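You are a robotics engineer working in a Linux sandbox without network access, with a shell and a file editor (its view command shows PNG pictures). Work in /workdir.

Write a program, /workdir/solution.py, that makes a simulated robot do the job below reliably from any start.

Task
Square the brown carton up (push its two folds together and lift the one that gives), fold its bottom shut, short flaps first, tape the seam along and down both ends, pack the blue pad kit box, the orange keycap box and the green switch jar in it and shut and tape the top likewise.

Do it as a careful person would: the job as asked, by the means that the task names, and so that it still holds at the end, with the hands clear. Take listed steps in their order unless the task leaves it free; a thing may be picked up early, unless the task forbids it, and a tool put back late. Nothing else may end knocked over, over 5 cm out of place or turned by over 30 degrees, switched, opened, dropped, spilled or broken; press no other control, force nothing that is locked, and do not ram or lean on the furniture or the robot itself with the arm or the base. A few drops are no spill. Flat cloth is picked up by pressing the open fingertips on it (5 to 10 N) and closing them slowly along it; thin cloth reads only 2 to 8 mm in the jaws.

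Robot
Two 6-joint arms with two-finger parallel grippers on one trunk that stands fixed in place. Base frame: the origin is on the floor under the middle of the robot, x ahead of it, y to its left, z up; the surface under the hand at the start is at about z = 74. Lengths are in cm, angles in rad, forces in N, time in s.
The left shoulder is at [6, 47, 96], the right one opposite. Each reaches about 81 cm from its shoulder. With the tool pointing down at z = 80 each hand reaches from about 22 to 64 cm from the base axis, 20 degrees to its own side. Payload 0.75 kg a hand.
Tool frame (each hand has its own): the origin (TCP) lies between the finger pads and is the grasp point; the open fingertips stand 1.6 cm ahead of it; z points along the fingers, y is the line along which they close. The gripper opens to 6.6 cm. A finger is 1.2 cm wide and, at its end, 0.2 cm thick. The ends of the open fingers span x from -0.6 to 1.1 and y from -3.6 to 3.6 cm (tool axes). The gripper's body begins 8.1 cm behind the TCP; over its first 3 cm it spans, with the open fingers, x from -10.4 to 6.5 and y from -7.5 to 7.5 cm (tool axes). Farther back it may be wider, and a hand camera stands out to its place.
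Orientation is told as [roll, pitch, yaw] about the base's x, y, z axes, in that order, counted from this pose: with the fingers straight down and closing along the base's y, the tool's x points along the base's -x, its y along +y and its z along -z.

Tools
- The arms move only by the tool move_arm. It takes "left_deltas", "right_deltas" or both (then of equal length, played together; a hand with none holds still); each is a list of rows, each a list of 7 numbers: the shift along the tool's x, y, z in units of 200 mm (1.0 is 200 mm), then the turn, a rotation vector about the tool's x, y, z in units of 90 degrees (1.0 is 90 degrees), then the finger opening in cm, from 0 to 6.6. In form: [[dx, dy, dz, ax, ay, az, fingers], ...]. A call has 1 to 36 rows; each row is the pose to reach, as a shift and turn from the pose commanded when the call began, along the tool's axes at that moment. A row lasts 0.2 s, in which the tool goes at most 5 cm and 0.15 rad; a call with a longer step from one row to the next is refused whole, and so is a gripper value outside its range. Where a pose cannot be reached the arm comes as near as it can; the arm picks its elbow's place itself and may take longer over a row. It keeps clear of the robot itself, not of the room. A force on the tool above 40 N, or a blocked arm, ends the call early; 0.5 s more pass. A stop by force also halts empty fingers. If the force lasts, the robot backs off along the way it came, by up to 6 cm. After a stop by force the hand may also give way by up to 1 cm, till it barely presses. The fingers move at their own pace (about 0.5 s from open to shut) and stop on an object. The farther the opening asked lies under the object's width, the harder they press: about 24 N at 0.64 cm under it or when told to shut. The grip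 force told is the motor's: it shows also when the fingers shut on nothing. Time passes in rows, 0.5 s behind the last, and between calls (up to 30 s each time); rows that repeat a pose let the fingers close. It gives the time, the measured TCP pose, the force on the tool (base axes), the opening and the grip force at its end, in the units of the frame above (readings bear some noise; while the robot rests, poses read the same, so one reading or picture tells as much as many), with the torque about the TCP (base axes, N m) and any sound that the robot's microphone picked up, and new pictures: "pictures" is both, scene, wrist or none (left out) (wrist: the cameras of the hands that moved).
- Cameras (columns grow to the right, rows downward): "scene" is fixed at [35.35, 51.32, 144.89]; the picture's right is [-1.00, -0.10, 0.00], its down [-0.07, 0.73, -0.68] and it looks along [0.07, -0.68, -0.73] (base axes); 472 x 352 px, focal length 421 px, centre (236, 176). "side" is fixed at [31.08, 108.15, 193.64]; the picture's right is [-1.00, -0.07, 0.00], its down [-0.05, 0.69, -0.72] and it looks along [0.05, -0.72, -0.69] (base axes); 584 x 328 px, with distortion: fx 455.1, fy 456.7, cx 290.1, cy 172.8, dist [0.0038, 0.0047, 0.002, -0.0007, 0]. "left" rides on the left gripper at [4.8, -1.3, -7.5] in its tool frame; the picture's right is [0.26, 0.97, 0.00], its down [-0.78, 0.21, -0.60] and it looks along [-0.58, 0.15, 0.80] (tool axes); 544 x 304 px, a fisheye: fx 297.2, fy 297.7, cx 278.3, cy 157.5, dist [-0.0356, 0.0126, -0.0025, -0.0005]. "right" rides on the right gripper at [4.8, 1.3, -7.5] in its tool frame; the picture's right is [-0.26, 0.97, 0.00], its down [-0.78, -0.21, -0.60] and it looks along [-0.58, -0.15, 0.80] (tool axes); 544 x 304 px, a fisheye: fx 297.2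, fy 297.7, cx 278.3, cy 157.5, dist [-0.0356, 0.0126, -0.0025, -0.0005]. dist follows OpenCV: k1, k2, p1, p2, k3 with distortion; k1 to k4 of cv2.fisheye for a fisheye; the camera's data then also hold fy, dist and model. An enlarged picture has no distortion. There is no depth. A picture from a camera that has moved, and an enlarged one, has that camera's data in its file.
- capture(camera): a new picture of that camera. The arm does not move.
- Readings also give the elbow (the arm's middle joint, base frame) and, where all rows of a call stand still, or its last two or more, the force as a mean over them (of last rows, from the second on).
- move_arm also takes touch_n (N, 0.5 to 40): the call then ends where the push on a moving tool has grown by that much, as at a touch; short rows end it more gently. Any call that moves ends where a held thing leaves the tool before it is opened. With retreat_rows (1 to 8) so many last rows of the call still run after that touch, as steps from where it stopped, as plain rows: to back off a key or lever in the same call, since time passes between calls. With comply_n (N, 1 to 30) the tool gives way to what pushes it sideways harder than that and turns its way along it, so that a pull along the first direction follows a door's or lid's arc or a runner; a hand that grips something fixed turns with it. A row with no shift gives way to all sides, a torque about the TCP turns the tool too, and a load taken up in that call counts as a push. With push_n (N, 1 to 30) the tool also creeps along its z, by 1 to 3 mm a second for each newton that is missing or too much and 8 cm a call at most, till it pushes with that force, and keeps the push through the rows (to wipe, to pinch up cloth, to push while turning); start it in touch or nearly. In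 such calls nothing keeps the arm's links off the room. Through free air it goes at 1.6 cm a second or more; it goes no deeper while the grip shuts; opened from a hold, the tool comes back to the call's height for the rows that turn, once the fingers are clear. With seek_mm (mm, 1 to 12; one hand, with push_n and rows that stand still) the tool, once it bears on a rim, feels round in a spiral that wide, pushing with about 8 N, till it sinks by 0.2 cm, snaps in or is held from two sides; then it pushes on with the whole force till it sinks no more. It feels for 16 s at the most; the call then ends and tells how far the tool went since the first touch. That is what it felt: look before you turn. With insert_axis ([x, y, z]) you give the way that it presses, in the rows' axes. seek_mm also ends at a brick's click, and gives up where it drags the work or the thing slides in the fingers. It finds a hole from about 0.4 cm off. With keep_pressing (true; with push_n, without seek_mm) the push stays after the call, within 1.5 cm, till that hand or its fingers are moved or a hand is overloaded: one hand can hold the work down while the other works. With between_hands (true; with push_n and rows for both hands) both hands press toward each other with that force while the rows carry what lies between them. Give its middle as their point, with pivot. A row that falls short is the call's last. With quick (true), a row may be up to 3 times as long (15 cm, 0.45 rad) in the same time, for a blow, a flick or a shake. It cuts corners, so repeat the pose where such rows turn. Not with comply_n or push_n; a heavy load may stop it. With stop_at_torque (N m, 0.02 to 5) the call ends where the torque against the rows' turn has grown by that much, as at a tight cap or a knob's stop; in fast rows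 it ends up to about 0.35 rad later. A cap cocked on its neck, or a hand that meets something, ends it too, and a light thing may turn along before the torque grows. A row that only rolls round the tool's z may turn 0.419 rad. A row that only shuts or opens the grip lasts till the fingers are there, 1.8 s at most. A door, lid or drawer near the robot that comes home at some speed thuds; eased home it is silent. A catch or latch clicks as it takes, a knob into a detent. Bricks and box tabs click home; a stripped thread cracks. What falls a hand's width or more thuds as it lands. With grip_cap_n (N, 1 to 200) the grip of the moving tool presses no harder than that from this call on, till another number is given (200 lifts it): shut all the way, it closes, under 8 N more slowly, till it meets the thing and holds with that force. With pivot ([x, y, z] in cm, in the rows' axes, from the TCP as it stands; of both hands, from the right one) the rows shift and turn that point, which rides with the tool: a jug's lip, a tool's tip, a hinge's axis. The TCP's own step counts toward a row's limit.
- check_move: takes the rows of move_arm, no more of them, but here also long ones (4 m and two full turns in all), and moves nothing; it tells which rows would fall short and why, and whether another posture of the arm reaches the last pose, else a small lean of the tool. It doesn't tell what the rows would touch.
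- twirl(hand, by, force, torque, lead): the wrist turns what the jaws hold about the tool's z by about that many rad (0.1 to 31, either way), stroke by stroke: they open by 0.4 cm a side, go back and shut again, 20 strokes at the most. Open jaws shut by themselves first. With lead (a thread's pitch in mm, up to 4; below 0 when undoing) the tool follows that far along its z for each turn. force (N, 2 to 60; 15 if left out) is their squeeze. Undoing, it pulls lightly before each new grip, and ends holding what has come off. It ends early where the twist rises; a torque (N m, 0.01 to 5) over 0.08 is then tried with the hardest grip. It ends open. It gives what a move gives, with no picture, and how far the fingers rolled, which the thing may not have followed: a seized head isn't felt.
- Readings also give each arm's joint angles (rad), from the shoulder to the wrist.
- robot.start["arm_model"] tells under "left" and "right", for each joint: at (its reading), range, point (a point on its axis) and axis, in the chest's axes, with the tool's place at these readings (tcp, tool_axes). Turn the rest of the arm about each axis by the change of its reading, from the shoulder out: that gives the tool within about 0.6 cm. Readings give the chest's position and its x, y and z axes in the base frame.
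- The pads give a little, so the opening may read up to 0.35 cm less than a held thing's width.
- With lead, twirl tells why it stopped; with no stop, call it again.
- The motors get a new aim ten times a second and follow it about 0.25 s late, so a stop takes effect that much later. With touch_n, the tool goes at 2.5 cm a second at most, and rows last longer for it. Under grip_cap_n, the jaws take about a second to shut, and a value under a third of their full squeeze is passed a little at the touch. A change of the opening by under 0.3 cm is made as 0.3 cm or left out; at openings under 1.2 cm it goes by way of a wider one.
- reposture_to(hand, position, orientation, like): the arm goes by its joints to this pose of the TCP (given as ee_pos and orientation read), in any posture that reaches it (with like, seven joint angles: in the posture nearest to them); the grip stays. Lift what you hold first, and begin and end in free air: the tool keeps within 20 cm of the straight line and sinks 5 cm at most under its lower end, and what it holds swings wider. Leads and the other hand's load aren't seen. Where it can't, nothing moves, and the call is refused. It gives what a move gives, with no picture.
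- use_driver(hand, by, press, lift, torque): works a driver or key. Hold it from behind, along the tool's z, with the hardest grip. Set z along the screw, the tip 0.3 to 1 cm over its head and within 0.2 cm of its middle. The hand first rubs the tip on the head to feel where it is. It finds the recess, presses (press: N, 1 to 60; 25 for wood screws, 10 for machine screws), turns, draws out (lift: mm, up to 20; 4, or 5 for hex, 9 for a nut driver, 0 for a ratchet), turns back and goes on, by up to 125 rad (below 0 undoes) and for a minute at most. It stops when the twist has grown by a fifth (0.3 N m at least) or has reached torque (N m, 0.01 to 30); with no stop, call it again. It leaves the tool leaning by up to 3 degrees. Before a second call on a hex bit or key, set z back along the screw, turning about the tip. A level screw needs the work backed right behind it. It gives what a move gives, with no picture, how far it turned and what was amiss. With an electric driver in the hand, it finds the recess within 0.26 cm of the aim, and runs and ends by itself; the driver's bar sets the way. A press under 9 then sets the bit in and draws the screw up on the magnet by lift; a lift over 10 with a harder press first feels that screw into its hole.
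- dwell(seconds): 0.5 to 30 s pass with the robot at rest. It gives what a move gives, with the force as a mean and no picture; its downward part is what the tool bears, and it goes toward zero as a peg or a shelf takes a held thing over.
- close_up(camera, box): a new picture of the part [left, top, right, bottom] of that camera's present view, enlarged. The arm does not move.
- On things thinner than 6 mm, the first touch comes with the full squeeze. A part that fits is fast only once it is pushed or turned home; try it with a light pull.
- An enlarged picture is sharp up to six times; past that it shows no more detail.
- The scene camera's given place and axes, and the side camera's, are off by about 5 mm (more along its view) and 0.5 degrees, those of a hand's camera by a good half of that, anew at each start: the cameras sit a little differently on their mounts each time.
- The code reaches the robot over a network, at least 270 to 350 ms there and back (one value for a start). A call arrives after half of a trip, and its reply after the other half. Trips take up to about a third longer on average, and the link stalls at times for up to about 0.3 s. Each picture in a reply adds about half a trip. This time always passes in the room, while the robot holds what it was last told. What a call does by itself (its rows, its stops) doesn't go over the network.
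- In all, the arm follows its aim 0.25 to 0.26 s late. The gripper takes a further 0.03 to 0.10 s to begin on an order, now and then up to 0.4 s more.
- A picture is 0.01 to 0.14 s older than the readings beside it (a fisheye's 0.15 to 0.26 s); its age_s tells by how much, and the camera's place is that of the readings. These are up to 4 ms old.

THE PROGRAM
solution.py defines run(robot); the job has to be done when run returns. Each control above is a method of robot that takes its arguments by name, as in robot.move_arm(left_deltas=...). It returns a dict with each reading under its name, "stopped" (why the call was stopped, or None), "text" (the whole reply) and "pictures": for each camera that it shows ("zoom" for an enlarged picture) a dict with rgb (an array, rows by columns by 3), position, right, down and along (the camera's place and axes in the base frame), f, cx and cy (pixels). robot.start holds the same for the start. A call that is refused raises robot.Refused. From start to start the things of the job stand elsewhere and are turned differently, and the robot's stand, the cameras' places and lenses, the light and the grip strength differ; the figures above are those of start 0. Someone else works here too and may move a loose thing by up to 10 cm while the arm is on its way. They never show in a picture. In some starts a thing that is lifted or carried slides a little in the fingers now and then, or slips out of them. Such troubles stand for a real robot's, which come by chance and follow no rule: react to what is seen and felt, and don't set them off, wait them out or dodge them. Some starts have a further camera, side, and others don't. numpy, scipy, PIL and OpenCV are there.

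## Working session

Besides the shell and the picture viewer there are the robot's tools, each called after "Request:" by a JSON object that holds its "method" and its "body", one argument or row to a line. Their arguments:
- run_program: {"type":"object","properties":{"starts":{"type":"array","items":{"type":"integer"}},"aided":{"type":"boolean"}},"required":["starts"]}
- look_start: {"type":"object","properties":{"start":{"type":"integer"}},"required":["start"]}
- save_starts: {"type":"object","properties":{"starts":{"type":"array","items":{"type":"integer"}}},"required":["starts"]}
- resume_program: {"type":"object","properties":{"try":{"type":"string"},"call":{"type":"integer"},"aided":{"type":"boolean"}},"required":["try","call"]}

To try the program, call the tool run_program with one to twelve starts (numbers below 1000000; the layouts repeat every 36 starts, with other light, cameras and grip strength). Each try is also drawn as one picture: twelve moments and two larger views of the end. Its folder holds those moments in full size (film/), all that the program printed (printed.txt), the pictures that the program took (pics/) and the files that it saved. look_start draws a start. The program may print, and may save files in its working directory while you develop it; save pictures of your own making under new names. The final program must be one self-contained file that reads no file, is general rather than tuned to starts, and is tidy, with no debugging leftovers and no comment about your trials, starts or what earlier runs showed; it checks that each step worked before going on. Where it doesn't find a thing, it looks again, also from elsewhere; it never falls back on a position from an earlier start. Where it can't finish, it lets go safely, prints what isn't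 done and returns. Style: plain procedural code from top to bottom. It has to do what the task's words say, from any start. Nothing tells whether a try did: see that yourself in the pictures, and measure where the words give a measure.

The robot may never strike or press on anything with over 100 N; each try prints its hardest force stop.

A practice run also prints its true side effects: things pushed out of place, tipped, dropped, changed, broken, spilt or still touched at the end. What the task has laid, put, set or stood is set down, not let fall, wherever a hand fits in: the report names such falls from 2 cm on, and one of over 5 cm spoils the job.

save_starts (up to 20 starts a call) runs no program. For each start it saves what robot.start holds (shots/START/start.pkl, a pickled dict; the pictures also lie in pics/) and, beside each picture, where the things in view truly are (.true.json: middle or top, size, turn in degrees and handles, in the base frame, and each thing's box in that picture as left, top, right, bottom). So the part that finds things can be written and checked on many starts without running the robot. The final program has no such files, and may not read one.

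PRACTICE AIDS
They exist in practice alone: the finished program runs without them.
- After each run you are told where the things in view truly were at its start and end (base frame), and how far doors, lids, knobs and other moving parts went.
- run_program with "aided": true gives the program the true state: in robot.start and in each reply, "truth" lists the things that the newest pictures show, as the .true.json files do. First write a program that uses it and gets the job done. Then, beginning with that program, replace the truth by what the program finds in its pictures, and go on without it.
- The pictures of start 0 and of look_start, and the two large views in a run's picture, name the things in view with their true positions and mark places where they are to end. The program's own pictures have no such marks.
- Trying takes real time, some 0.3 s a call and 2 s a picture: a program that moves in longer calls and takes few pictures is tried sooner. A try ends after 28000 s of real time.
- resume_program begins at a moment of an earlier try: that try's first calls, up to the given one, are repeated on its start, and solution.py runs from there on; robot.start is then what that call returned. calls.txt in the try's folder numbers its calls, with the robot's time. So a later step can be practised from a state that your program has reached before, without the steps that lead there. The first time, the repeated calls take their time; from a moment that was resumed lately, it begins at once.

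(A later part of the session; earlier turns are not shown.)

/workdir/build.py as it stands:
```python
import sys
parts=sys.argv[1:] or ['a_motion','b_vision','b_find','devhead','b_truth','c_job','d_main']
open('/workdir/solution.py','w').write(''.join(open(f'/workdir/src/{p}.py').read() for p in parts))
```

View /tmp/sheet.png

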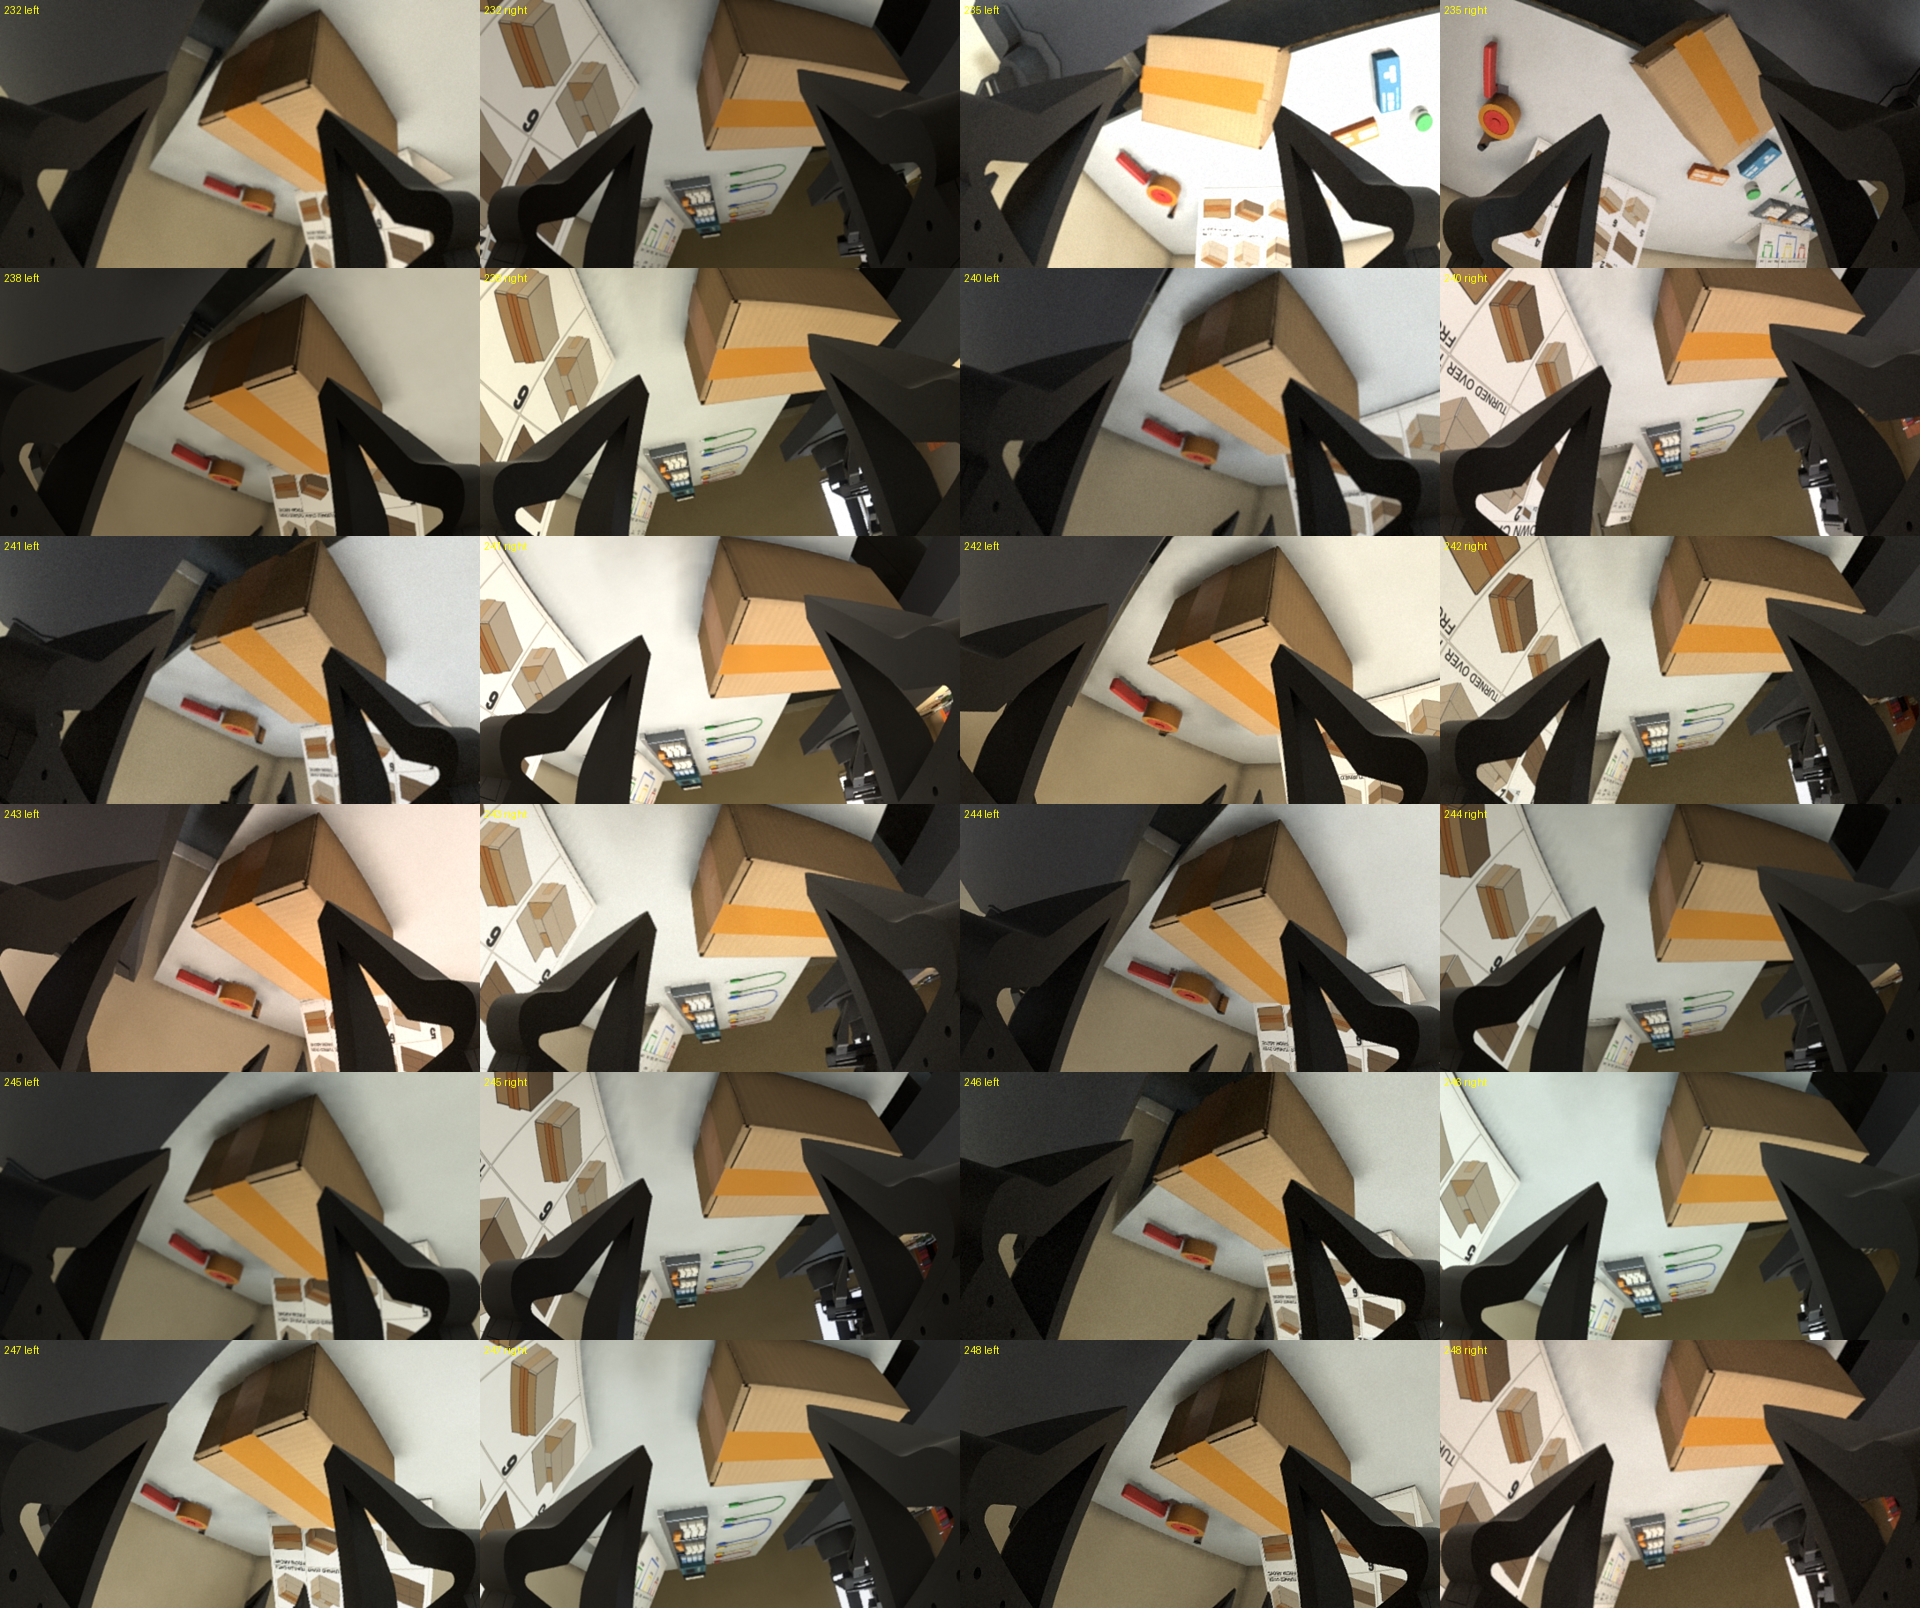

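```bash
cd /workdir && sed -n 136,152p runs/111_start242/calls.txt | cut -c1-260; for s in 232 238 240 241 242; do echo "-- $s"; grep -n -i 'force\|stopped' runs/107_start$s/calls.txt | cut -c1-200 | head -6; done; sed -n 95,305p src/a_motion.py
```

```text
136 223.0 s move_arm
137 224.1 s move_arm
138 225.2 s move_arm
139 226.2 s move_arm
140 227.2 s move_arm
141 228.5 s move_arm
142 229.5 s move_arm
143 230.5 s move_arm
144 231.6 s move_arm
145 232.6 s move_arm
146 234.1 s move_arm
147 238.7 s move_arm
148 240.1 s move_arm
149 242.6 s move_arm
150 250.7 s move_arm
151 253.6 s move_arm
152 255.3 s move_arm
-- 232
-- 238
-- 240
-- 241
-- 242
def blend(a, b, t):
    return a[0] + t * (b[0] - a[0]), a[1] @ Rot.from_rotvec(t * Rot.from_matrix(a[1].T @ b[1]).as_rotvec()).as_matrix()


def gap(a, b):
    return np.linalg.norm(a[0] - b[0]), Rot.from_matrix(a[1].T @ b[1]).magnitude()


# ---------------------------------------------------------------- arms

def shoulder(hand):
    return vec(6, 47 * SIDE[hand], 96)


def forward(hand, q):
    """The tool's pose at these angles of waist, shoulder, elbow, forearm, wrist and tool."""
    base = Rot.from_euler('Z', -SIDE[hand] * q[0])
    fore = base * Rot.from_euler('Y', q[1] + q[2] - np.pi / 2)
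    m = (fore * Rot.from_euler('XYX', [-SIDE[hand] * q[3], q[4], -SIDE[hand] * q[5]])).as_matrix()
    upper = (base * Rot.from_euler('Y', q[1] + 0.196)).apply(vec(0, 0, 30.58))
    return shoulder(hand) + upper + fore.apply(vec(30, 0, 0)) + 20 * m[:, 0], np.column_stack([-m[:, 2], m[:, 1], m[:, 0]])


def stretch(hand, p, r):
    return np.linalg.norm(p - 20 * r[:, 2] - shoulder(hand))


def joints(hand, p, r):
    w = p - 20 * r[:, 2] - shoulder(hand)
    az = np.arctan2(w[1], w[0])
    a, b = 30.58, 30.0
    d = min(np.linalg.norm(w), a + b - 1e-3)
    lean = np.pi / 2 - np.arcsin(unit(w)[2]) - np.arccos((a * a + d * d - b * b) / (2 * a * d))
    bend = np.pi - np.arccos((a * a + b * b - d * d) / (2 * a * b))
    fore = Rot.from_euler('ZY', [az, lean + bend - np.pi / 2]).as_matrix()
    q = Rot.from_matrix(fore.T @ np.column_stack([r[:, 2], r[:, 1], -r[:, 0]])).as_euler('XYX')
    return vec(-SIDE[hand] * az, lean - 0.196, bend + 0.196, -SIDE[hand] * q[0], q[1], -SIDE[hand] * q[2])


def reachable(hand, p, r, margin=0.1):
    q, hull = joints(hand, p, r), p + HAND_HULL @ r.T
    off_platform = np.all((hull[:, 0] > 21) | (hull[:, 2] > 85))
    return bool(stretch(hand, p, r) <= REACH and off_platform and np.all((q > LOW + margin) & (q < HIGH - margin)))


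def within_reach(hand, p, r):
    """The pose, leant toward the arm's shoulder as far as it has to be."""
    axis = np.cross(UP, shoulder(hand) - p)
    return next((p, turn(axis, lean) @ r) for lean in range(0, 41, 2) if stretch(hand, p, turn(axis, lean) @ r) < REACH or lean == 40)


def pose(hand):
    return reading(S['reply'], hand)


def reading(reply, hand):
    return vec(*reply[hand + '_ee_pos']), Rot.from_euler('xyz', reply[hand + '_orientation']).as_matrix() @ DOWN_AXES


def opening(hand):
    return S['reply'][hand + '_opening']


def lead(hand, p, r):
    """The command that brings the soft arm to this pose: each joint is led by the lag of its friction."""
    q = joints(hand, p, r)
    S['sense'][hand] = np.clip(S['sense'][hand] + (q - joints(hand, *S['aim'][hand])) / 0.003, -1, 1)
    S['aim'][hand] = (p, r)
    a, b = forward(hand, q), forward(hand, q + LAG * S['sense'][hand] + S['bias'][hand])
    S['cmd'][hand] = (p + b[0] - a[0], b[1] @ a[1].T @ r)
    return S['cmd'][hand]


def move(left=None, right=None, step=3.0, spin=0.11, **options):
    """Plays way points (position, axes, opening; None keeps a value) in step; tells why it stopped, if it did."""
    paths = {h: p if isinstance(p, list) else [p] for h, p in zip(HANDS, (left, right)) if p is not None}
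    rows = {h: [] for h in paths}
    last = {h: (*S['aim'][h], S['grip'][h]) for h in paths}
    for i in range(max(map(len, paths.values()))):
        goal = {}
        for h, path in paths.items():
            point = (*path[min(i, len(path) - 1)], None)
            goal[h] = tuple(last[h][k] if point[k] is None else point[k] for k in range(3))
        gaps = np.max([gap(last[h], goal[h]) for h in paths], axis=0)
        n = int(max(1, np.ceil(gaps[0] / step - 1e-6), np.ceil(gaps[1] / spin - 1e-6)))
        for h in paths:
            rows[h] += [(*blend(last[h], goal[h], k / n), goal[h][2]) for k in range(1, n + 1)]
        last = goal
    for i in range(0, max(map(len, rows.values())), 36):
        deltas = {h + '_deltas': [] for h in paths}
        for h in paths:
            p0, r0 = S['cmd'][h]
            for p, r, S['grip'][h] in rows[h][i:i + 36]:
                before, goal = S['cmd'][h], lead(h, p, r)
                p, r = S['cmd'][h] = blend(before, goal, 1 / max(1, *(gap(before, goal) / vec(4.8, 0.146))))
                row = np.r_[r0.T @ (p - p0) / 20, Rot.from_matrix(r0.T @ r).as_rotvec() / (np.pi / 2), S['grip'][h]]
                deltas[h + '_deltas'].append(row.tolist())
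        reply = S['reply'] = S['robot'].move_arm(**deltas, **options)
        S['rips'] += reply['text'].count(' rip')
        if reply['stopped'] or 'out of reach' in reply['text']:
            for h in paths:
                S['aim'][h], S['sense'][h] = pose(h), np.zeros(6)
                lead(h, *pose(h))
            return reply['stopped'] or 'out of reach'
    return None


def shifted(hand, by, g=None):
    p, r = S['aim'][hand]
    return p + by, r, g


def fingers(g, hands, **options):
    move(**{h: [(None, None, g)] * 2 for h in hands}, **options)


def wait(seconds):
    while seconds > 0:
        S['reply'] = S['robot'].dwell(seconds=float(np.clip(seconds, 0.5, 30)))
        seconds -= 30


def swing(hand, p, r, g=None):
    """A path through free air on which the joints turn evenly."""
    a, b = joints(hand, *S['aim'][hand]), joints(hand, p, r)
    return [(*forward(hand, a + t * (b - a)), g) for t in np.linspace(0, 1, 7)[1:]]


def travel(**goals):
    """Goes through free air, and goes on where only the arm's reach has held it back."""
    for _ in range(3):
        stopped = move(**{h: swing(h, *goal) for h, goal in goals.items()}, step=3.8)
        if stopped != 'out of reach' or all(gap(pose(h), goal)[0] < 2 for h, goal in goals.items()):
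            break
    return stopped


def reposture(hand, p, r):
    """Goes by the joints; afterwards the commanded pose is known exactly."""
    S['aim'][hand], S['sense'][hand] = (p, r), np.zeros(6)
    p, r = lead(hand, p, r)
    try:
        S['reply'] = S['robot'].reposture_to(hand=hand, position=p.tolist(), like=np.insert(joints(hand, p, r), 2, 0).tolist(),
                                             orientation=Rot.from_matrix(r @ DOWN_AXES).as_euler('xyz').tolist())
    except S['robot'].Refused:
        S['aim'][hand] = pose(hand)
        lead(hand, *pose(hand))


def settle(hands=HANDS):
    """In free air: trims each arm's sag until it rests where it is aimed."""
    for _ in range(3):
        off = [h for h in hands if gap(pose(h), S['aim'][h])[0] > 0.15]
        if not off:
            return
        for h in off:
            miss = np.clip(joints(h, *S['aim'][h]) - joints(h, *pose(h)), -0.015, 0.015) * vec(1, 1, 1, 0, 1, 0)
            back = miss * S['sense'][h] < 0
            S['bias'][h] = np.clip(S['bias'][h] + np.where(back, 0.5, 0.9) * miss, -0.04, 0.04)
            S['sense'][h] = np.where(back & (abs(miss) > 0.002), np.sign(miss), S['sense'][h])
        move(**{h: (None, None) for h in off})


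def held_up(hand):
    """How far the hand is kept above its aim."""
    return pose(hand)[0][2] - S['aim'][hand][0][2]


def bear_down(hands, press, most=3.5):
    """Lowers the hands in small steps until they no longer follow and are kept up by press; tells whether they are."""
    lag = dict.fromkeys(hands, 0.5)
    for _ in range(int(most / 0.25)):
        before = {h: pose(h)[0][2] for h in hands if held_up(h) - lag[h] < press}
        if not before or move(**{h: shifted(h, -0.25 * UP) for h in before}):
            return True
        lag.update({h: held_up(h) for h in before if before[h] - pose(h)[0][2] > 0.13})
    return False


def go_clear(**goals):
    """Lifts the hands above everything on the table and takes them, open, to these poses."""
    low = {h: within_reach(h, at(S['aim'][h][0], 104), S['aim'][h][1]) for h in goals if S['aim'][h][0][2] < 103}
    if low:
        move(**low)
    travel(**{h: (*goal, OPEN) for h, goal in goals.items()})
    for h in goals:
        reposture(h, *goals[h])


def rest(*hands):
    go_clear(**{h: (vec(27, 30 * SIDE[h] - 3, 108), axes(-UP, way(150 * SIDE[h]))) for h in hands})


def look_pose(hand, eye, target):
    """The pose that has the hand's camera at eye, with the target between its open fingers."""
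    place, lens = S['mount'][hand]
    r = axes(target - eye, -UP) @ axes(lens[:, 2] - 0.14 * lens[:, 1], vec(1, 0, 0)).T
    return eye - r @ place, r


def begin(robot):
    S.update(robot=robot, reply=robot.start, cmd={}, aim={}, grip={}, sense={}, mount={}, white={}, items={}, flaws=[], rips=0)
    S['bias'] = dict.fromkeys(HANDS, vec(0, -0.002, -0.006, 0, 0, 0))
    S['error'] = dict.fromkeys(HANDS + ('scene',), np.zeros(6))
    S['doubt'] = dict.fromkeys(HANDS, vec(2.5, 2.5, 2.5, 0.4, 0.4, 0.4)) | {'scene': np.full(6, 0.3)}
    for h in HANDS:
        (p, r), picture = pose(h), robot.start['pictures'][h]
        S['mount'][h] = (r.T @ (picture['position'] - p), r.T @ np.column_stack([picture[k] for k in ('right', 'down', 'along')]))
    for h in HANDS:
        S['grip'][h] = float(np.clip(opening(h), 0, OPEN))
        reposture(h, pose(h)[0], DOWN_AXES)
```

```bash
cd /workdir && export OMP_NUM_THREADS=1 OPENBLAS_NUM_THREADS=1 && python3 build.py && cp solution.py /tmp/dev_112.py && python3 -c "import ast;ast.parse(open('solution.py').read())" && grep -n '244' src/b_truth.py
```

```text
80:    for cam in cams if 244 <= n <= 248 else ():
```

Request:
{"method": "run_program", "body": {
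  "starts": [235,249,250,251,252,253,254,255,256,257,258,259]
}}

```text
start 235: the program ran to its end; ended at 1178 s after 637 calls; force stops 0; side effects: carton right top is still touched; picture: runs/112_start235/film.png
truly, at the start (base frame, cm): brown carton middle [48.2, -4.4, 74.2], turned -87.0 degrees; blue pad kit box middle [47.6, 16.2, 75.9], turned 89.0 degrees; brown carton inside top [43.8, -4.7, 81.8], turned -87.0 degrees; orange keycap box middle [57.3, 15.6, 75.3], turned 97.0 degrees; green switch jar middle [66.1, 15.2, 76.2], turned -113.0 degrees; brown carton back bottom flap middle [40.2, -19.9, 75.1], turned to 0.0 degrees (shut 90.0, open 0.0); brown carton front bottom flap middle [39.4, -4.9, 74.2], turned to 0.0 degrees (shut 90.0, open 0.0); brown carton left bottom flap middle [39.5, -1.4, 74.8], turned to 0.0 degrees (shut 90.0, open 0.0); brown carton left wall middle [48.0, -0.9, 74.8], turned to 2.0 degrees (shut 90.0, open 0.0); brown carton back wall middle [49.1, -19.4, 75.1], turned to 178.0 degrees (shut 90.0, open 0.0); brown carton left top flap middle [56.5, -0.4, 74.8], turned to 0.0 degrees (shut 90.0, open 0.0); brown carton back top flap middle [57.9, -18.9, 75.1], turned to 0.0 degrees (shut 90.0, open 0.0); brown carton front top flap middle [57.1, -3.9, 74.2], turned to 0.0 degrees (shut 90.0, open 0.0); green plug middle [53.4, 48.5, 74.5], turned -90.0 degrees; green cable middle [43.8, 53.5, 74.3]
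truly, at the end (base frame, cm): brown carton middle [31.8, -10.4, 79.1], turned 176.0 degrees; blue pad kit box middle [25.6, -2.1, 73.1], turned 89.0 degrees; brown carton inside top [34.2, -2.8, 75.3], turned 176.0 degrees; orange keycap box middle [57.3, 15.6, 75.3], turned 97.0 degrees; green switch jar middle [57.2, 34.0, 76.3], turned -111.0 degrees; brown carton back top flap middle [28.5, 7.2, 86.6], turned to -36.4 degrees (shut 90.0, open 0.0); brown carton front top flap middle [28.0, -12.3, 86.6], turned to -29.9 degrees (shut 90.0, open 0.0); brown carton left top flap middle [38.2, -3.4, 91.8], turned to -1.4 degrees (shut 90.0, open 0.0); brown carton back wall middle [32.0, 4.9, 79.2], turned to 92.5 degrees (shut 90.0, open 0.0); brown carton right top flap middle [18.3, -2.1, 81.9], turned to 2.8 degrees (shut 90.0, open 0.0); brown carton left wall middle [41.9, -3.4, 84.1], turned to 87.5 degrees (shut 90.0, open 0.0); brown carton back bottom flap middle [34.1, 1.1, 74.6], turned to 90.0 degrees (shut 90.0, open 0.0); brown carton front bottom flap middle [34.2, -6.6, 74.7], turned to 90.0 degrees (shut 90.0, open 0.0); brown carton left bottom flap middle [40.6, -3.3, 78.2], turned to 89.7 degrees (shut 90.0, open 0.0)
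truly, parts that move: brown carton back bottom flap turns from 90 (shut) to 0 (open) degrees: 0 at the start, -3.7 to 90.3 on the way, 90 at the end; brown carton front bottom flap turns from 90 (shut) to 0 (open) degrees: 0 at the start, -3.3 to 90.3 on the way, 90 at the end; brown carton left bottom flap turns from 90 (shut) to 0 (open) degrees: 0 at the start, 0 to 150.5 on the way, 89.7 at the end; brown carton left wall turns from 90 (shut) to 0 (open) degrees: 2 at the start, 2 to 135 on the way, 87.5 at the end; brown carton back wall turns from 90 (shut) to 0 (open) degrees: 178 at the start, 45 to 178 on the way, 92.5 at the end; brown carton left top flap turns from 90 (shut) to 0 (open) degrees: 0 at the start, -1.4 to 0 on the way, -1.4 at the end; brown carton back top flap turns from 90 (shut) to 0 (open) degrees: 0 at the start, -71.4 to 2.1 on the way, -36.4 at the end; brown carton front top flap turns from 90 (shut) to 0 (open) degrees: 0 at the start, -71 to 4 on the way, -29.9 at the end
Not done: the carton does not stand as it should, and the steps after that are not done

start 249: the program ran to its end; ended at 2149 s after 1174 calls; force stops 0; side effects: none; picture: runs/112_start249/film.png
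truly, at the start (base frame, cm): brown carton middle [33.3, -21.9, 74.2], turned -76.0 degrees; blue pad kit box middle [29.8, 1.4, 75.9], turned -56.0 degrees; brown carton inside top [29.0, -23.0, 81.8], turned -76.0 degrees; orange keycap box middle [41.6, 10.8, 75.3], turned -94.0 degrees; green switch jar middle [50.8, 4.1, 76.2], turned -76.0 degrees; brown carton back wall middle [37.0, -36.4, 75.1], turned to 178.0 degrees (shut 90.0, open 0.0); brown carton left top flap middle [40.7, -16.4, 74.8], turned to 0.0 degrees (shut 90.0, open 0.0); brown carton back top flap middle [45.6, -34.2, 75.1], turned to 0.0 degrees (shut 90.0, open 0.0); brown carton left wall middle [32.4, -18.5, 74.8], turned to 2.0 degrees (shut 90.0, open 0.0); brown carton back bottom flap middle [28.3, -38.6, 75.1], turned to 0.0 degrees (shut 90.0, open 0.0); brown carton front top flap middle [41.9, -19.7, 74.2], turned to 0.0 degrees (shut 90.0, open 0.0); brown carton left bottom flap middle [24.2, -20.5, 74.8], turned to 0.0 degrees (shut 90.0, open 0.0); red tape gun middle [43.3, -58.6, 76.9], turned -9.0 degrees; brown carton front bottom flap middle [24.7, -24.0, 74.2], turned to 0.0 degrees (shut 90.0, open 0.0); leaflet middle [68.4, -23.3, 87.3], turned -75.0 degrees; green plug middle [38.4, 33.5, 74.5], turned -90.0 degrees
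truly, at the end (base frame, cm): brown carton middle [38.0, 5.3, 79.2], turned -12.0 degrees; blue pad kit box middle [42.3, -3.7, 76.6], turned 75.0 degrees; orange keycap box middle [29.8, -1.5, 76.0], turned 76.0 degrees; green cable middle [28.8, 38.5, 74.3]; brown carton front top flap middle [37.2, 1.6, 84.3], turned to 90.3 degrees (shut 90.0, open 0.0); brown carton left top flap middle [29.0, -0.7, 83.9], turned to 90.0 degrees (shut 90.0, open 0.0); brown carton back top flap middle [35.2, -5.9, 84.3], turned to 90.3 degrees (shut 90.0, open 0.0); brown carton back wall middle [34.4, -9.6, 79.2], turned to 88.8 degrees (shut 90.0, open 0.0); brown carton left wall middle [25.3, 0.2, 79.2], turned to 91.2 degrees (shut 90.0, open 0.0); second keyboard half middle [49.8, 38.7, 76.1], turned -90.0 degrees; brown carton right top flap middle [43.4, -3.6, 83.9], turned to 90.0 degrees (shut 90.0, open 0.0); brown carton left bottom flap middle [29.0, -0.7, 74.5], turned to 89.7 degrees (shut 90.0, open 0.0); brown carton front bottom flap middle [37.2, 1.6, 74.2], turned to 90.0 degrees (shut 90.0, open 0.0); brown carton back bottom flap middle [35.2, -5.9, 74.2], turned to 90.0 degrees (shut 90.0, open 0.0)
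truly, parts that move: brown carton back wall turns from 90 (shut) to 0 (open) degrees: 178 at the start, 45 to 178 on the way, 88.8 at the end; brown carton left top flap turns from 90 (shut) to 0 (open) degrees: 0 at the start, -0.1 to 138.4 on the way, 90 at the end; brown carton back top flap turns from 90 (shut) to 0 (open) degrees: 0 at the start, -62 to 90.3 on the way, 90.3 at the end; brown carton left wall turns from 90 (shut) to 0 (open) degrees: 2 at the start, 2 to 135 on the way, 91.2 at the end; brown carton back bottom flap turns from 90 (shut) to 0 (open) degrees: 0 at the start, 0 to 90.3 on the way, 90 at the end; brown carton front top flap turns from 90 (shut) to 0 (open) degrees: 0 at the start, -58.3 to 90.3 on the way, 90.3 at the end; brown carton left bottom flap turns from 90 (shut) to 0 (open) degrees: 0 at the start, 0 to 145.5 on the way, 89.7 at the end; brown carton front bottom flap turns from 90 (shut) to 0 (open) degrees: 0 at the start, -0.5 to 90.3 on the way, 90 at the end
The carton is packed, shut and taped.

start 250: the program ran to its end; ended at 2081 s after 1162 calls; force stops 0; side effects: none; picture: runs/112_start250/film.png
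truly, at the start (base frame, cm): brown carton middle [40.7, -17.4, 74.2], turned -64.0 degrees; blue pad kit box middle [35.0, 14.8, 75.9], turned 9.0 degrees; brown carton inside top [36.7, -19.4, 81.8], turned -64.0 degrees; orange keycap box middle [47.6, 8.6, 75.3], turned 83.0 degrees; green switch jar middle [57.0, 9.4, 76.2], turned -94.0 degrees; brown carton left bottom flap middle [31.6, -18.0, 74.8], turned to 0.0 degrees (shut 90.0, open 0.0); brown carton front bottom flap middle [32.7, -21.3, 74.2], turned to 0.0 degrees (shut 90.0, open 0.0); brown carton left top flap middle [46.9, -10.6, 74.8], turned to 0.0 degrees (shut 90.0, open 0.0); brown carton back bottom flap middle [39.2, -34.8, 75.1], turned to 0.0 degrees (shut 90.0, open 0.0); brown carton left wall middle [39.2, -14.3, 74.8], turned to 2.0 degrees (shut 90.0, open 0.0); brown carton back wall middle [47.2, -30.9, 75.1], turned to 178.0 degrees (shut 90.0, open 0.0); brown carton front top flap middle [48.7, -13.6, 74.2], turned to 0.0 degrees (shut 90.0, open 0.0); brown carton back top flap middle [55.2, -27.1, 75.1], turned to 0.0 degrees (shut 90.0, open 0.0); red tape gun middle [43.6, -51.1, 76.9], turned -24.0 degrees; green plug middle [43.4, 38.5, 74.5], turned -90.0 degrees; green cable middle [33.8, 43.5, 74.3]
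truly, at the end (base frame, cm): brown carton middle [36.7, 4.7, 79.2], turned -11.0 degrees; blue pad kit box middle [41.5, -4.2, 76.6], turned 75.0 degrees; orange keycap box middle [29.5, -1.7, 76.0], turned -105.0 degrees; green switch jar middle [35.1, -1.0, 76.6], turned 30.0 degrees; brown carton back top flap middle [34.4, -6.6, 84.3], turned to 90.3 degrees (shut 90.0, open 0.0); brown carton front top flap middle [35.9, 1.0, 84.3], turned to 90.3 degrees (shut 90.0, open 0.0); brown carton left top flap middle [27.9, -1.4, 83.9], turned to 90.0 degrees (shut 90.0, open 0.0); brown carton back wall middle [33.6, -10.4, 79.2], turned to 90.0 degrees (shut 90.0, open 0.0); green cable middle [33.8, 43.5, 74.3]; green plug middle [43.4, 38.5, 74.5], turned -90.0 degrees; brown carton left wall middle [24.2, -0.6, 79.2], turned to 90.0 degrees (shut 90.0, open 0.0); brown carton right top flap middle [42.4, -4.3, 83.9], turned to 90.0 degrees (shut 90.0, open 0.0); red tape gun middle [44.5, -52.1, 76.9], turned -29.0 degrees; green plug middle [43.4, 48.5, 74.5], turned -90.0 degrees; brown carton front bottom flap middle [35.9, 1.0, 74.2], turned to 90.0 degrees (shut 90.0, open 0.0); brown carton back bottom flap middle [34.4, -6.6, 74.2], turned to 90.0 degrees (shut 90.0, open 0.0)
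truly, parts that move: brown carton left bottom flap turns from 90 (shut) to 0 (open) degrees: 0 at the start, 0 to 147.3 on the way, 89.7 at the end; brown carton front bottom flap turns from 90 (shut) to 0 (open) degrees: 0 at the start, -6 to 90.3 on the way, 90 at the end; brown carton left top flap turns from 90 (shut) to 0 (open) degrees: 0 at the start, 0 to 143.7 on the way, 90 at the end; brown carton back bottom flap turns from 90 (shut) to 0 (open) degrees: 0 at the start, -4.9 to 90.3 on the way, 90 at the end; brown carton left wall turns from 90 (shut) to 0 (open) degrees: 2 at the start, 2 to 135 on the way, 90 at the end; brown carton back wall turns from 90 (shut) to 0 (open) degrees: 178 at the start, 45 to 178 on the way, 90 at the end; brown carton front top flap turns from 90 (shut) to 0 (open) degrees: 0 at the start, -66.6 to 90.3 on the way, 90.3 at the end; brown carton back top flap turns from 90 (shut) to 0 (open) degrees: 0 at the start, -67.2 to 90.3 on the way, 90.3 at the end
The carton is packed, shut and taped.

start 251: the program ran to its end; ended at 2131 s after 1138 calls; force stops 0; side effects: none; picture: runs/112_start251/film.png
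truly, at the start (base frame, cm): blue pad kit box middle [33.1, 13.3, 75.9], turned 6.0 degrees; brown carton inside top [41.2, -14.4, 81.8], turned -119.0 degrees; orange keycap box middle [45.0, 3.6, 75.3], turned -90.0 degrees; green switch jar middle [55.7, 4.2, 76.2], turned -84.0 degrees; brown carton back wall middle [37.7, -29.7, 75.1], turned to 178.0 degrees (shut 90.0, open 0.0); brown carton back bottom flap middle [30.0, -25.3, 75.1], turned to 0.0 degrees (shut 90.0, open 0.0); brown carton back top flap middle [45.5, -34.0, 75.1], turned to 0.0 degrees (shut 90.0, open 0.0); brown carton left bottom flap middle [39.4, -9.4, 74.8], turned to 0.0 degrees (shut 90.0, open 0.0); brown carton left wall middle [46.8, -13.6, 74.8], turned to 2.0 degrees (shut 90.0, open 0.0); brown carton front bottom flap middle [37.3, -12.3, 74.2], turned to 0.0 degrees (shut 90.0, open 0.0); brown carton front top flap middle [52.8, -21.0, 74.2], turned to 0.0 degrees (shut 90.0, open 0.0); brown carton left top flap middle [54.2, -17.7, 74.8], turned to 0.0 degrees (shut 90.0, open 0.0); green plug middle [43.4, 33.5, 74.5], turned -90.0 degrees; green cable middle [33.8, 38.5, 74.3]; leaflet middle [71.5, -20.3, 87.3], turned -90.0 degrees; second keyboard half middle [54.8, 38.7, 76.1], turned -90.0 degrees
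truly, at the end (base frame, cm): brown carton middle [39.0, 4.8, 79.2], turned -20.0 degrees; blue pad kit box middle [42.5, -4.8, 76.6], turned 71.0 degrees; orange keycap box middle [30.0, -1.3, 76.0], turned 70.0 degrees; green switch jar middle [36.7, -0.7, 76.6], turned 37.0 degrees; brown carton left top flap middle [29.3, 0.0, 83.9], turned to 90.0 degrees (shut 90.0, open 0.0); green cable middle [33.8, 38.5, 74.3]; brown carton front top flap middle [37.7, 1.2, 84.3], turned to 90.3 degrees (shut 90.0, open 0.0); brown carton back top flap middle [34.9, -6.1, 84.3], turned to 90.2 degrees (shut 90.0, open 0.0); brown carton back wall middle [33.6, -9.6, 79.2], turned to 89.3 degrees (shut 90.0, open 0.0); green plug middle [43.4, 33.5, 74.5], turned -90.0 degrees; brown carton left wall middle [25.7, 1.3, 79.2], turned to 90.7 degrees (shut 90.0, open 0.0); brown carton right top flap middle [43.2, -4.9, 83.9], turned to 90.0 degrees (shut 90.0, open 0.0); green plug middle [43.4, 43.5, 74.5], turned -90.0 degrees; blue plug middle [43.1, 48.2, 74.4], turned -90.0 degrees; brown carton front bottom flap middle [37.7, 1.2, 74.2], turned to 90.0 degrees (shut 90.0, open 0.0); second keyboard half middle [54.8, 38.7, 76.1], turned -90.0 degrees
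truly, parts that move: brown carton back wall turns from 90 (shut) to 0 (open) degrees: 178 at the start, 45 to 178 on the way, 89.3 at the end; brown carton back bottom flap turns from 90 (shut) to 0 (open) degrees: 0 at the start, -5.2 to 90.3 on the way, 90 at the end; brown carton back top flap turns from 90 (shut) to 0 (open) degrees: 0 at the start, -68.9 to 90.3 on the way, 90.2 at the end; brown carton left bottom flap turns from 90 (shut) to 0 (open) degrees: 0 at the start, 0 to 148.2 on the way, 89.7 at the end; brown carton left wall turns from 90 (shut) to 0 (open) degrees: 2 at the start, 2 to 135 on the way, 90.7 at the end; brown carton front bottom flap turns from 90 (shut) to 0 (open) degrees: 0 at the start, -4.3 to 90.3 on the way, 90 at the end; brown carton front top flap turns from 90 (shut) to 0 (open) degrees: 0 at the start, -68.3 to 90.3 on the way, 90.3 at the end; brown carton left top flap turns from 90 (shut) to 0 (open) degrees: 0 at the start, -0.5 to 138.5 on the way, 90 at the end
The carton is packed, shut and taped.

start 252: the program ran to its end; ended at 2296 s after 1242 calls; force stops 2, the hardest at 40 N; side effects: none; picture: runs/112_start252/film.png
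truly, at the start (base frame, cm): brown carton middle [39.6, -15.0, 74.2], turned -97.0 degrees; blue pad kit box middle [33.4, 8.4, 75.9], turned 163.0 degrees; brown carton inside top [35.2, -14.4, 81.8], turned -97.0 degrees; orange keycap box middle [45.7, 14.4, 75.3], turned -87.0 degrees; green switch jar middle [53.6, 9.1, 76.2], turned -69.0 degrees; brown carton left wall middle [40.0, -11.5, 74.8], turned to 2.0 degrees (shut 90.0, open 0.0); brown carton left bottom flap middle [31.6, -10.4, 74.8], turned to 0.0 degrees (shut 90.0, open 0.0); brown carton front bottom flap middle [30.8, -13.9, 74.2], turned to 0.0 degrees (shut 90.0, open 0.0); brown carton back wall middle [37.7, -29.9, 75.1], turned to 178.0 degrees (shut 90.0, open 0.0); brown carton left top flap middle [48.4, -12.6, 74.8], turned to 0.0 degrees (shut 90.0, open 0.0); brown carton front top flap middle [48.4, -16.1, 74.2], turned to 0.0 degrees (shut 90.0, open 0.0); brown carton back bottom flap middle [28.9, -28.7, 75.1], turned to 0.0 degrees (shut 90.0, open 0.0); brown carton back top flap middle [46.5, -31.0, 75.1], turned to 0.0 degrees (shut 90.0, open 0.0); green plug middle [43.4, 38.5, 74.5], turned -90.0 degrees; leaflet middle [73.2, -20.8, 87.3], turned -109.0 degrees; green cable middle [33.8, 43.5, 74.3]
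truly, at the end (base frame, cm): brown carton middle [40.1, 4.6, 79.2], turned -19.0 degrees; blue pad kit box middle [43.4, -5.1, 76.6], turned -112.0 degrees; orange keycap box middle [31.3, -1.2, 76.0], turned 68.0 degrees; green switch jar middle [37.8, -1.4, 76.6], turned 50.0 degrees; brown carton back top flap middle [35.9, -6.2, 84.3], turned to 90.3 degrees (shut 90.0, open 0.0); brown carton left top flap middle [30.3, -0.4, 83.9], turned to 90.0 degrees (shut 90.0, open 0.0); brown carton front top flap middle [38.8, 1.0, 84.3], turned to 90.3 degrees (shut 90.0, open 0.0); brown carton back wall middle [34.6, -9.8, 79.2], turned to 87.9 degrees (shut 90.0, open 0.0); green cable middle [33.8, 43.5, 74.3]; green plug middle [43.4, 38.5, 74.5], turned -90.0 degrees; brown carton left wall middle [26.7, 0.9, 79.2], turned to 92.1 degrees (shut 90.0, open 0.0); brown carton right top flap middle [44.4, -4.8, 83.9], turned to 90.0 degrees (shut 90.0, open 0.0); green plug middle [43.4, 48.5, 74.5], turned -90.0 degrees; brown carton left bottom flap middle [30.3, -0.4, 74.5], turned to 89.7 degrees (shut 90.0, open 0.0); brown carton back bottom flap middle [35.9, -6.2, 74.2], turned to 90.0 degrees (shut 90.0, open 0.0); brown carton right wall middle [47.9, -6.2, 79.2], turned to 92.1 degrees (shut 90.0, open 0.0)
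truly, parts that move: brown carton left wall turns from 90 (shut) to 0 (open) degrees: 2 at the start, 2 to 135 on the way, 92.1 at the end; brown carton left bottom flap turns from 90 (shut) to 0 (open) degrees: 0 at the start, 0 to 139 on the way, 89.7 at the end; brown carton front bottom flap turns from 90 (shut) to 0 (open) degrees: 0 at the start, -4.6 to 90.3 on the way, 90 at the end; brown carton back wall turns from 90 (shut) to 0 (open) degrees: 178 at the start, 45 to 178 on the way, 87.9 at the end; brown carton left top flap turns from 90 (shut) to 0 (open) degrees: 0 at the start, 0 to 138.7 on the way, 90 at the end; brown carton front top flap turns from 90 (shut) to 0 (open) degrees: 0 at the start, -60.9 to 90.3 on the way, 90.3 at the end; brown carton back bottom flap turns from 90 (shut) to 0 (open) degrees: 0 at the start, -3.2 to 90.3 on the way, 90 at the end; brown carton back top flap turns from 90 (shut) to 0 (open) degrees: 0 at the start, -68.6 to 90.3 on the way, 90.3 at the end
The carton is packed, shut and taped.

start 253: the program ran to its end; ended at 2192 s after 1241 calls; force stops 0; side effects: none; picture: runs/112_start253/film.png
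truly, at the start (base frame, cm): brown carton middle [46.6, -10.5, 74.2], turned -107.0 degrees; blue pad kit box middle [38.6, 10.1, 75.9], turned 55.0 degrees; brown carton inside top [42.4, -9.1, 81.8], turned -107.0 degrees; orange keycap box middle [48.8, 17.7, 75.3], turned -93.0 degrees; green switch jar middle [59.0, 9.5, 76.2], turned -95.0 degrees; brown carton back bottom flap middle [33.7, -22.1, 75.1], turned to 0.0 degrees (shut 90.0, open 0.0); brown carton right bottom flap middle [33.0, -25.6, 74.4], turned to -0.0 degrees (shut 90.0, open 0.0); brown carton back wall middle [42.2, -24.8, 75.1], turned to 178.0 degrees (shut 90.0, open 0.0); brown carton front bottom flap middle [38.2, -7.8, 74.2], turned to 0.0 degrees (shut 90.0, open 0.0); brown carton left bottom flap middle [39.6, -4.6, 74.8], turned to 0.0 degrees (shut 90.0, open 0.0); brown carton right wall middle [41.1, -28.1, 74.4], turned to 2.0 degrees (shut 90.0, open 0.0); brown carton left wall middle [47.7, -7.1, 74.8], turned to 2.0 degrees (shut 90.0, open 0.0); brown carton back top flap middle [50.7, -27.4, 75.1], turned to 0.0 degrees (shut 90.0, open 0.0); brown carton right top flap middle [49.2, -30.7, 74.4], turned to -0.0 degrees (shut 90.0, open 0.0); brown carton front top flap middle [55.1, -13.1, 74.2], turned to 0.0 degrees (shut 90.0, open 0.0); green plug middle [48.4, 38.5, 74.5], turned -90.0 degrees
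truly, at the end (base frame, cm): brown carton middle [39.8, 5.2, 79.2], turned -18.0 degrees; blue pad kit box middle [43.1, -3.8, 76.6], turned -114.0 degrees; orange keycap box middle [30.7, -0.1, 76.0], turned 73.0 degrees; green switch jar middle [37.7, -0.1, 76.6], turned -6.0 degrees; brown carton left top flap middle [30.2, 0.2, 83.9], turned to 90.0 degrees (shut 90.0, open 0.0); brown carton front top flap middle [38.6, 1.6, 84.3], turned to 90.3 degrees (shut 90.0, open 0.0); brown carton back top flap middle [35.9, -5.7, 84.3], turned to 90.3 degrees (shut 90.0, open 0.0); brown carton back wall middle [34.7, -9.3, 79.2], turned to 89.2 degrees (shut 90.0, open 0.0); brown carton left wall middle [26.6, 1.5, 79.2], turned to 90.8 degrees (shut 90.0, open 0.0); green cable middle [38.8, 43.5, 74.3]; brown carton right top flap middle [44.3, -4.3, 83.9], turned to 90.0 degrees (shut 90.0, open 0.0); green plug middle [48.4, 38.5, 74.5], turned -90.0 degrees; brown carton left bottom flap middle [30.2, 0.2, 74.5], turned to 89.7 degrees (shut 90.0, open 0.0); brown carton front bottom flap middle [38.6, 1.6, 74.2], turned to 90.0 degrees (shut 90.0, open 0.0); brown carton back bottom flap middle [35.9, -5.7, 74.2], turned to 90.0 degrees (shut 90.0, open 0.0)
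truly, parts that move: brown carton back bottom flap turns from 90 (shut) to 0 (open) degrees: 0 at the start, -4.7 to 90.3 on the way, 90 at the end; brown carton right bottom flap turns from 90 (shut) to 0 (open) degrees: -0 at the start, -0 to 152.1 on the way, 89.7 at the end; brown carton back wall turns from 90 (shut) to 0 (open) degrees: 178 at the start, 45.1 to 178 on the way, 89.2 at the end; brown carton front bottom flap turns from 90 (shut) to 0 (open) degrees: 0 at the start, -4.2 to 90.3 on the way, 90 at the end; brown carton left bottom flap turns from 90 (shut) to 0 (open) degrees: 0 at the start, 0 to 145.2 on the way, 89.7 at the end; brown carton right wall turns from 90 (shut) to 0 (open) degrees: 2 at the start, 2 to 134.9 on the way, 90.8 at the end; brown carton left wall turns from 90 (shut) to 0 (open) degrees: 2 at the start, 2 to 134.9 on the way, 90.8 at the end; brown carton back top flap turns from 90 (shut) to 0 (open) degrees: 0 at the start, -68.9 to 90.3 on the way, 90.3 at the end
The carton is packed, shut and taped.

start 254: the program ran to its end; ended at 2141 s after 1170 calls; force stops 0; side effects: none; picture: runs/112_start254/film.png
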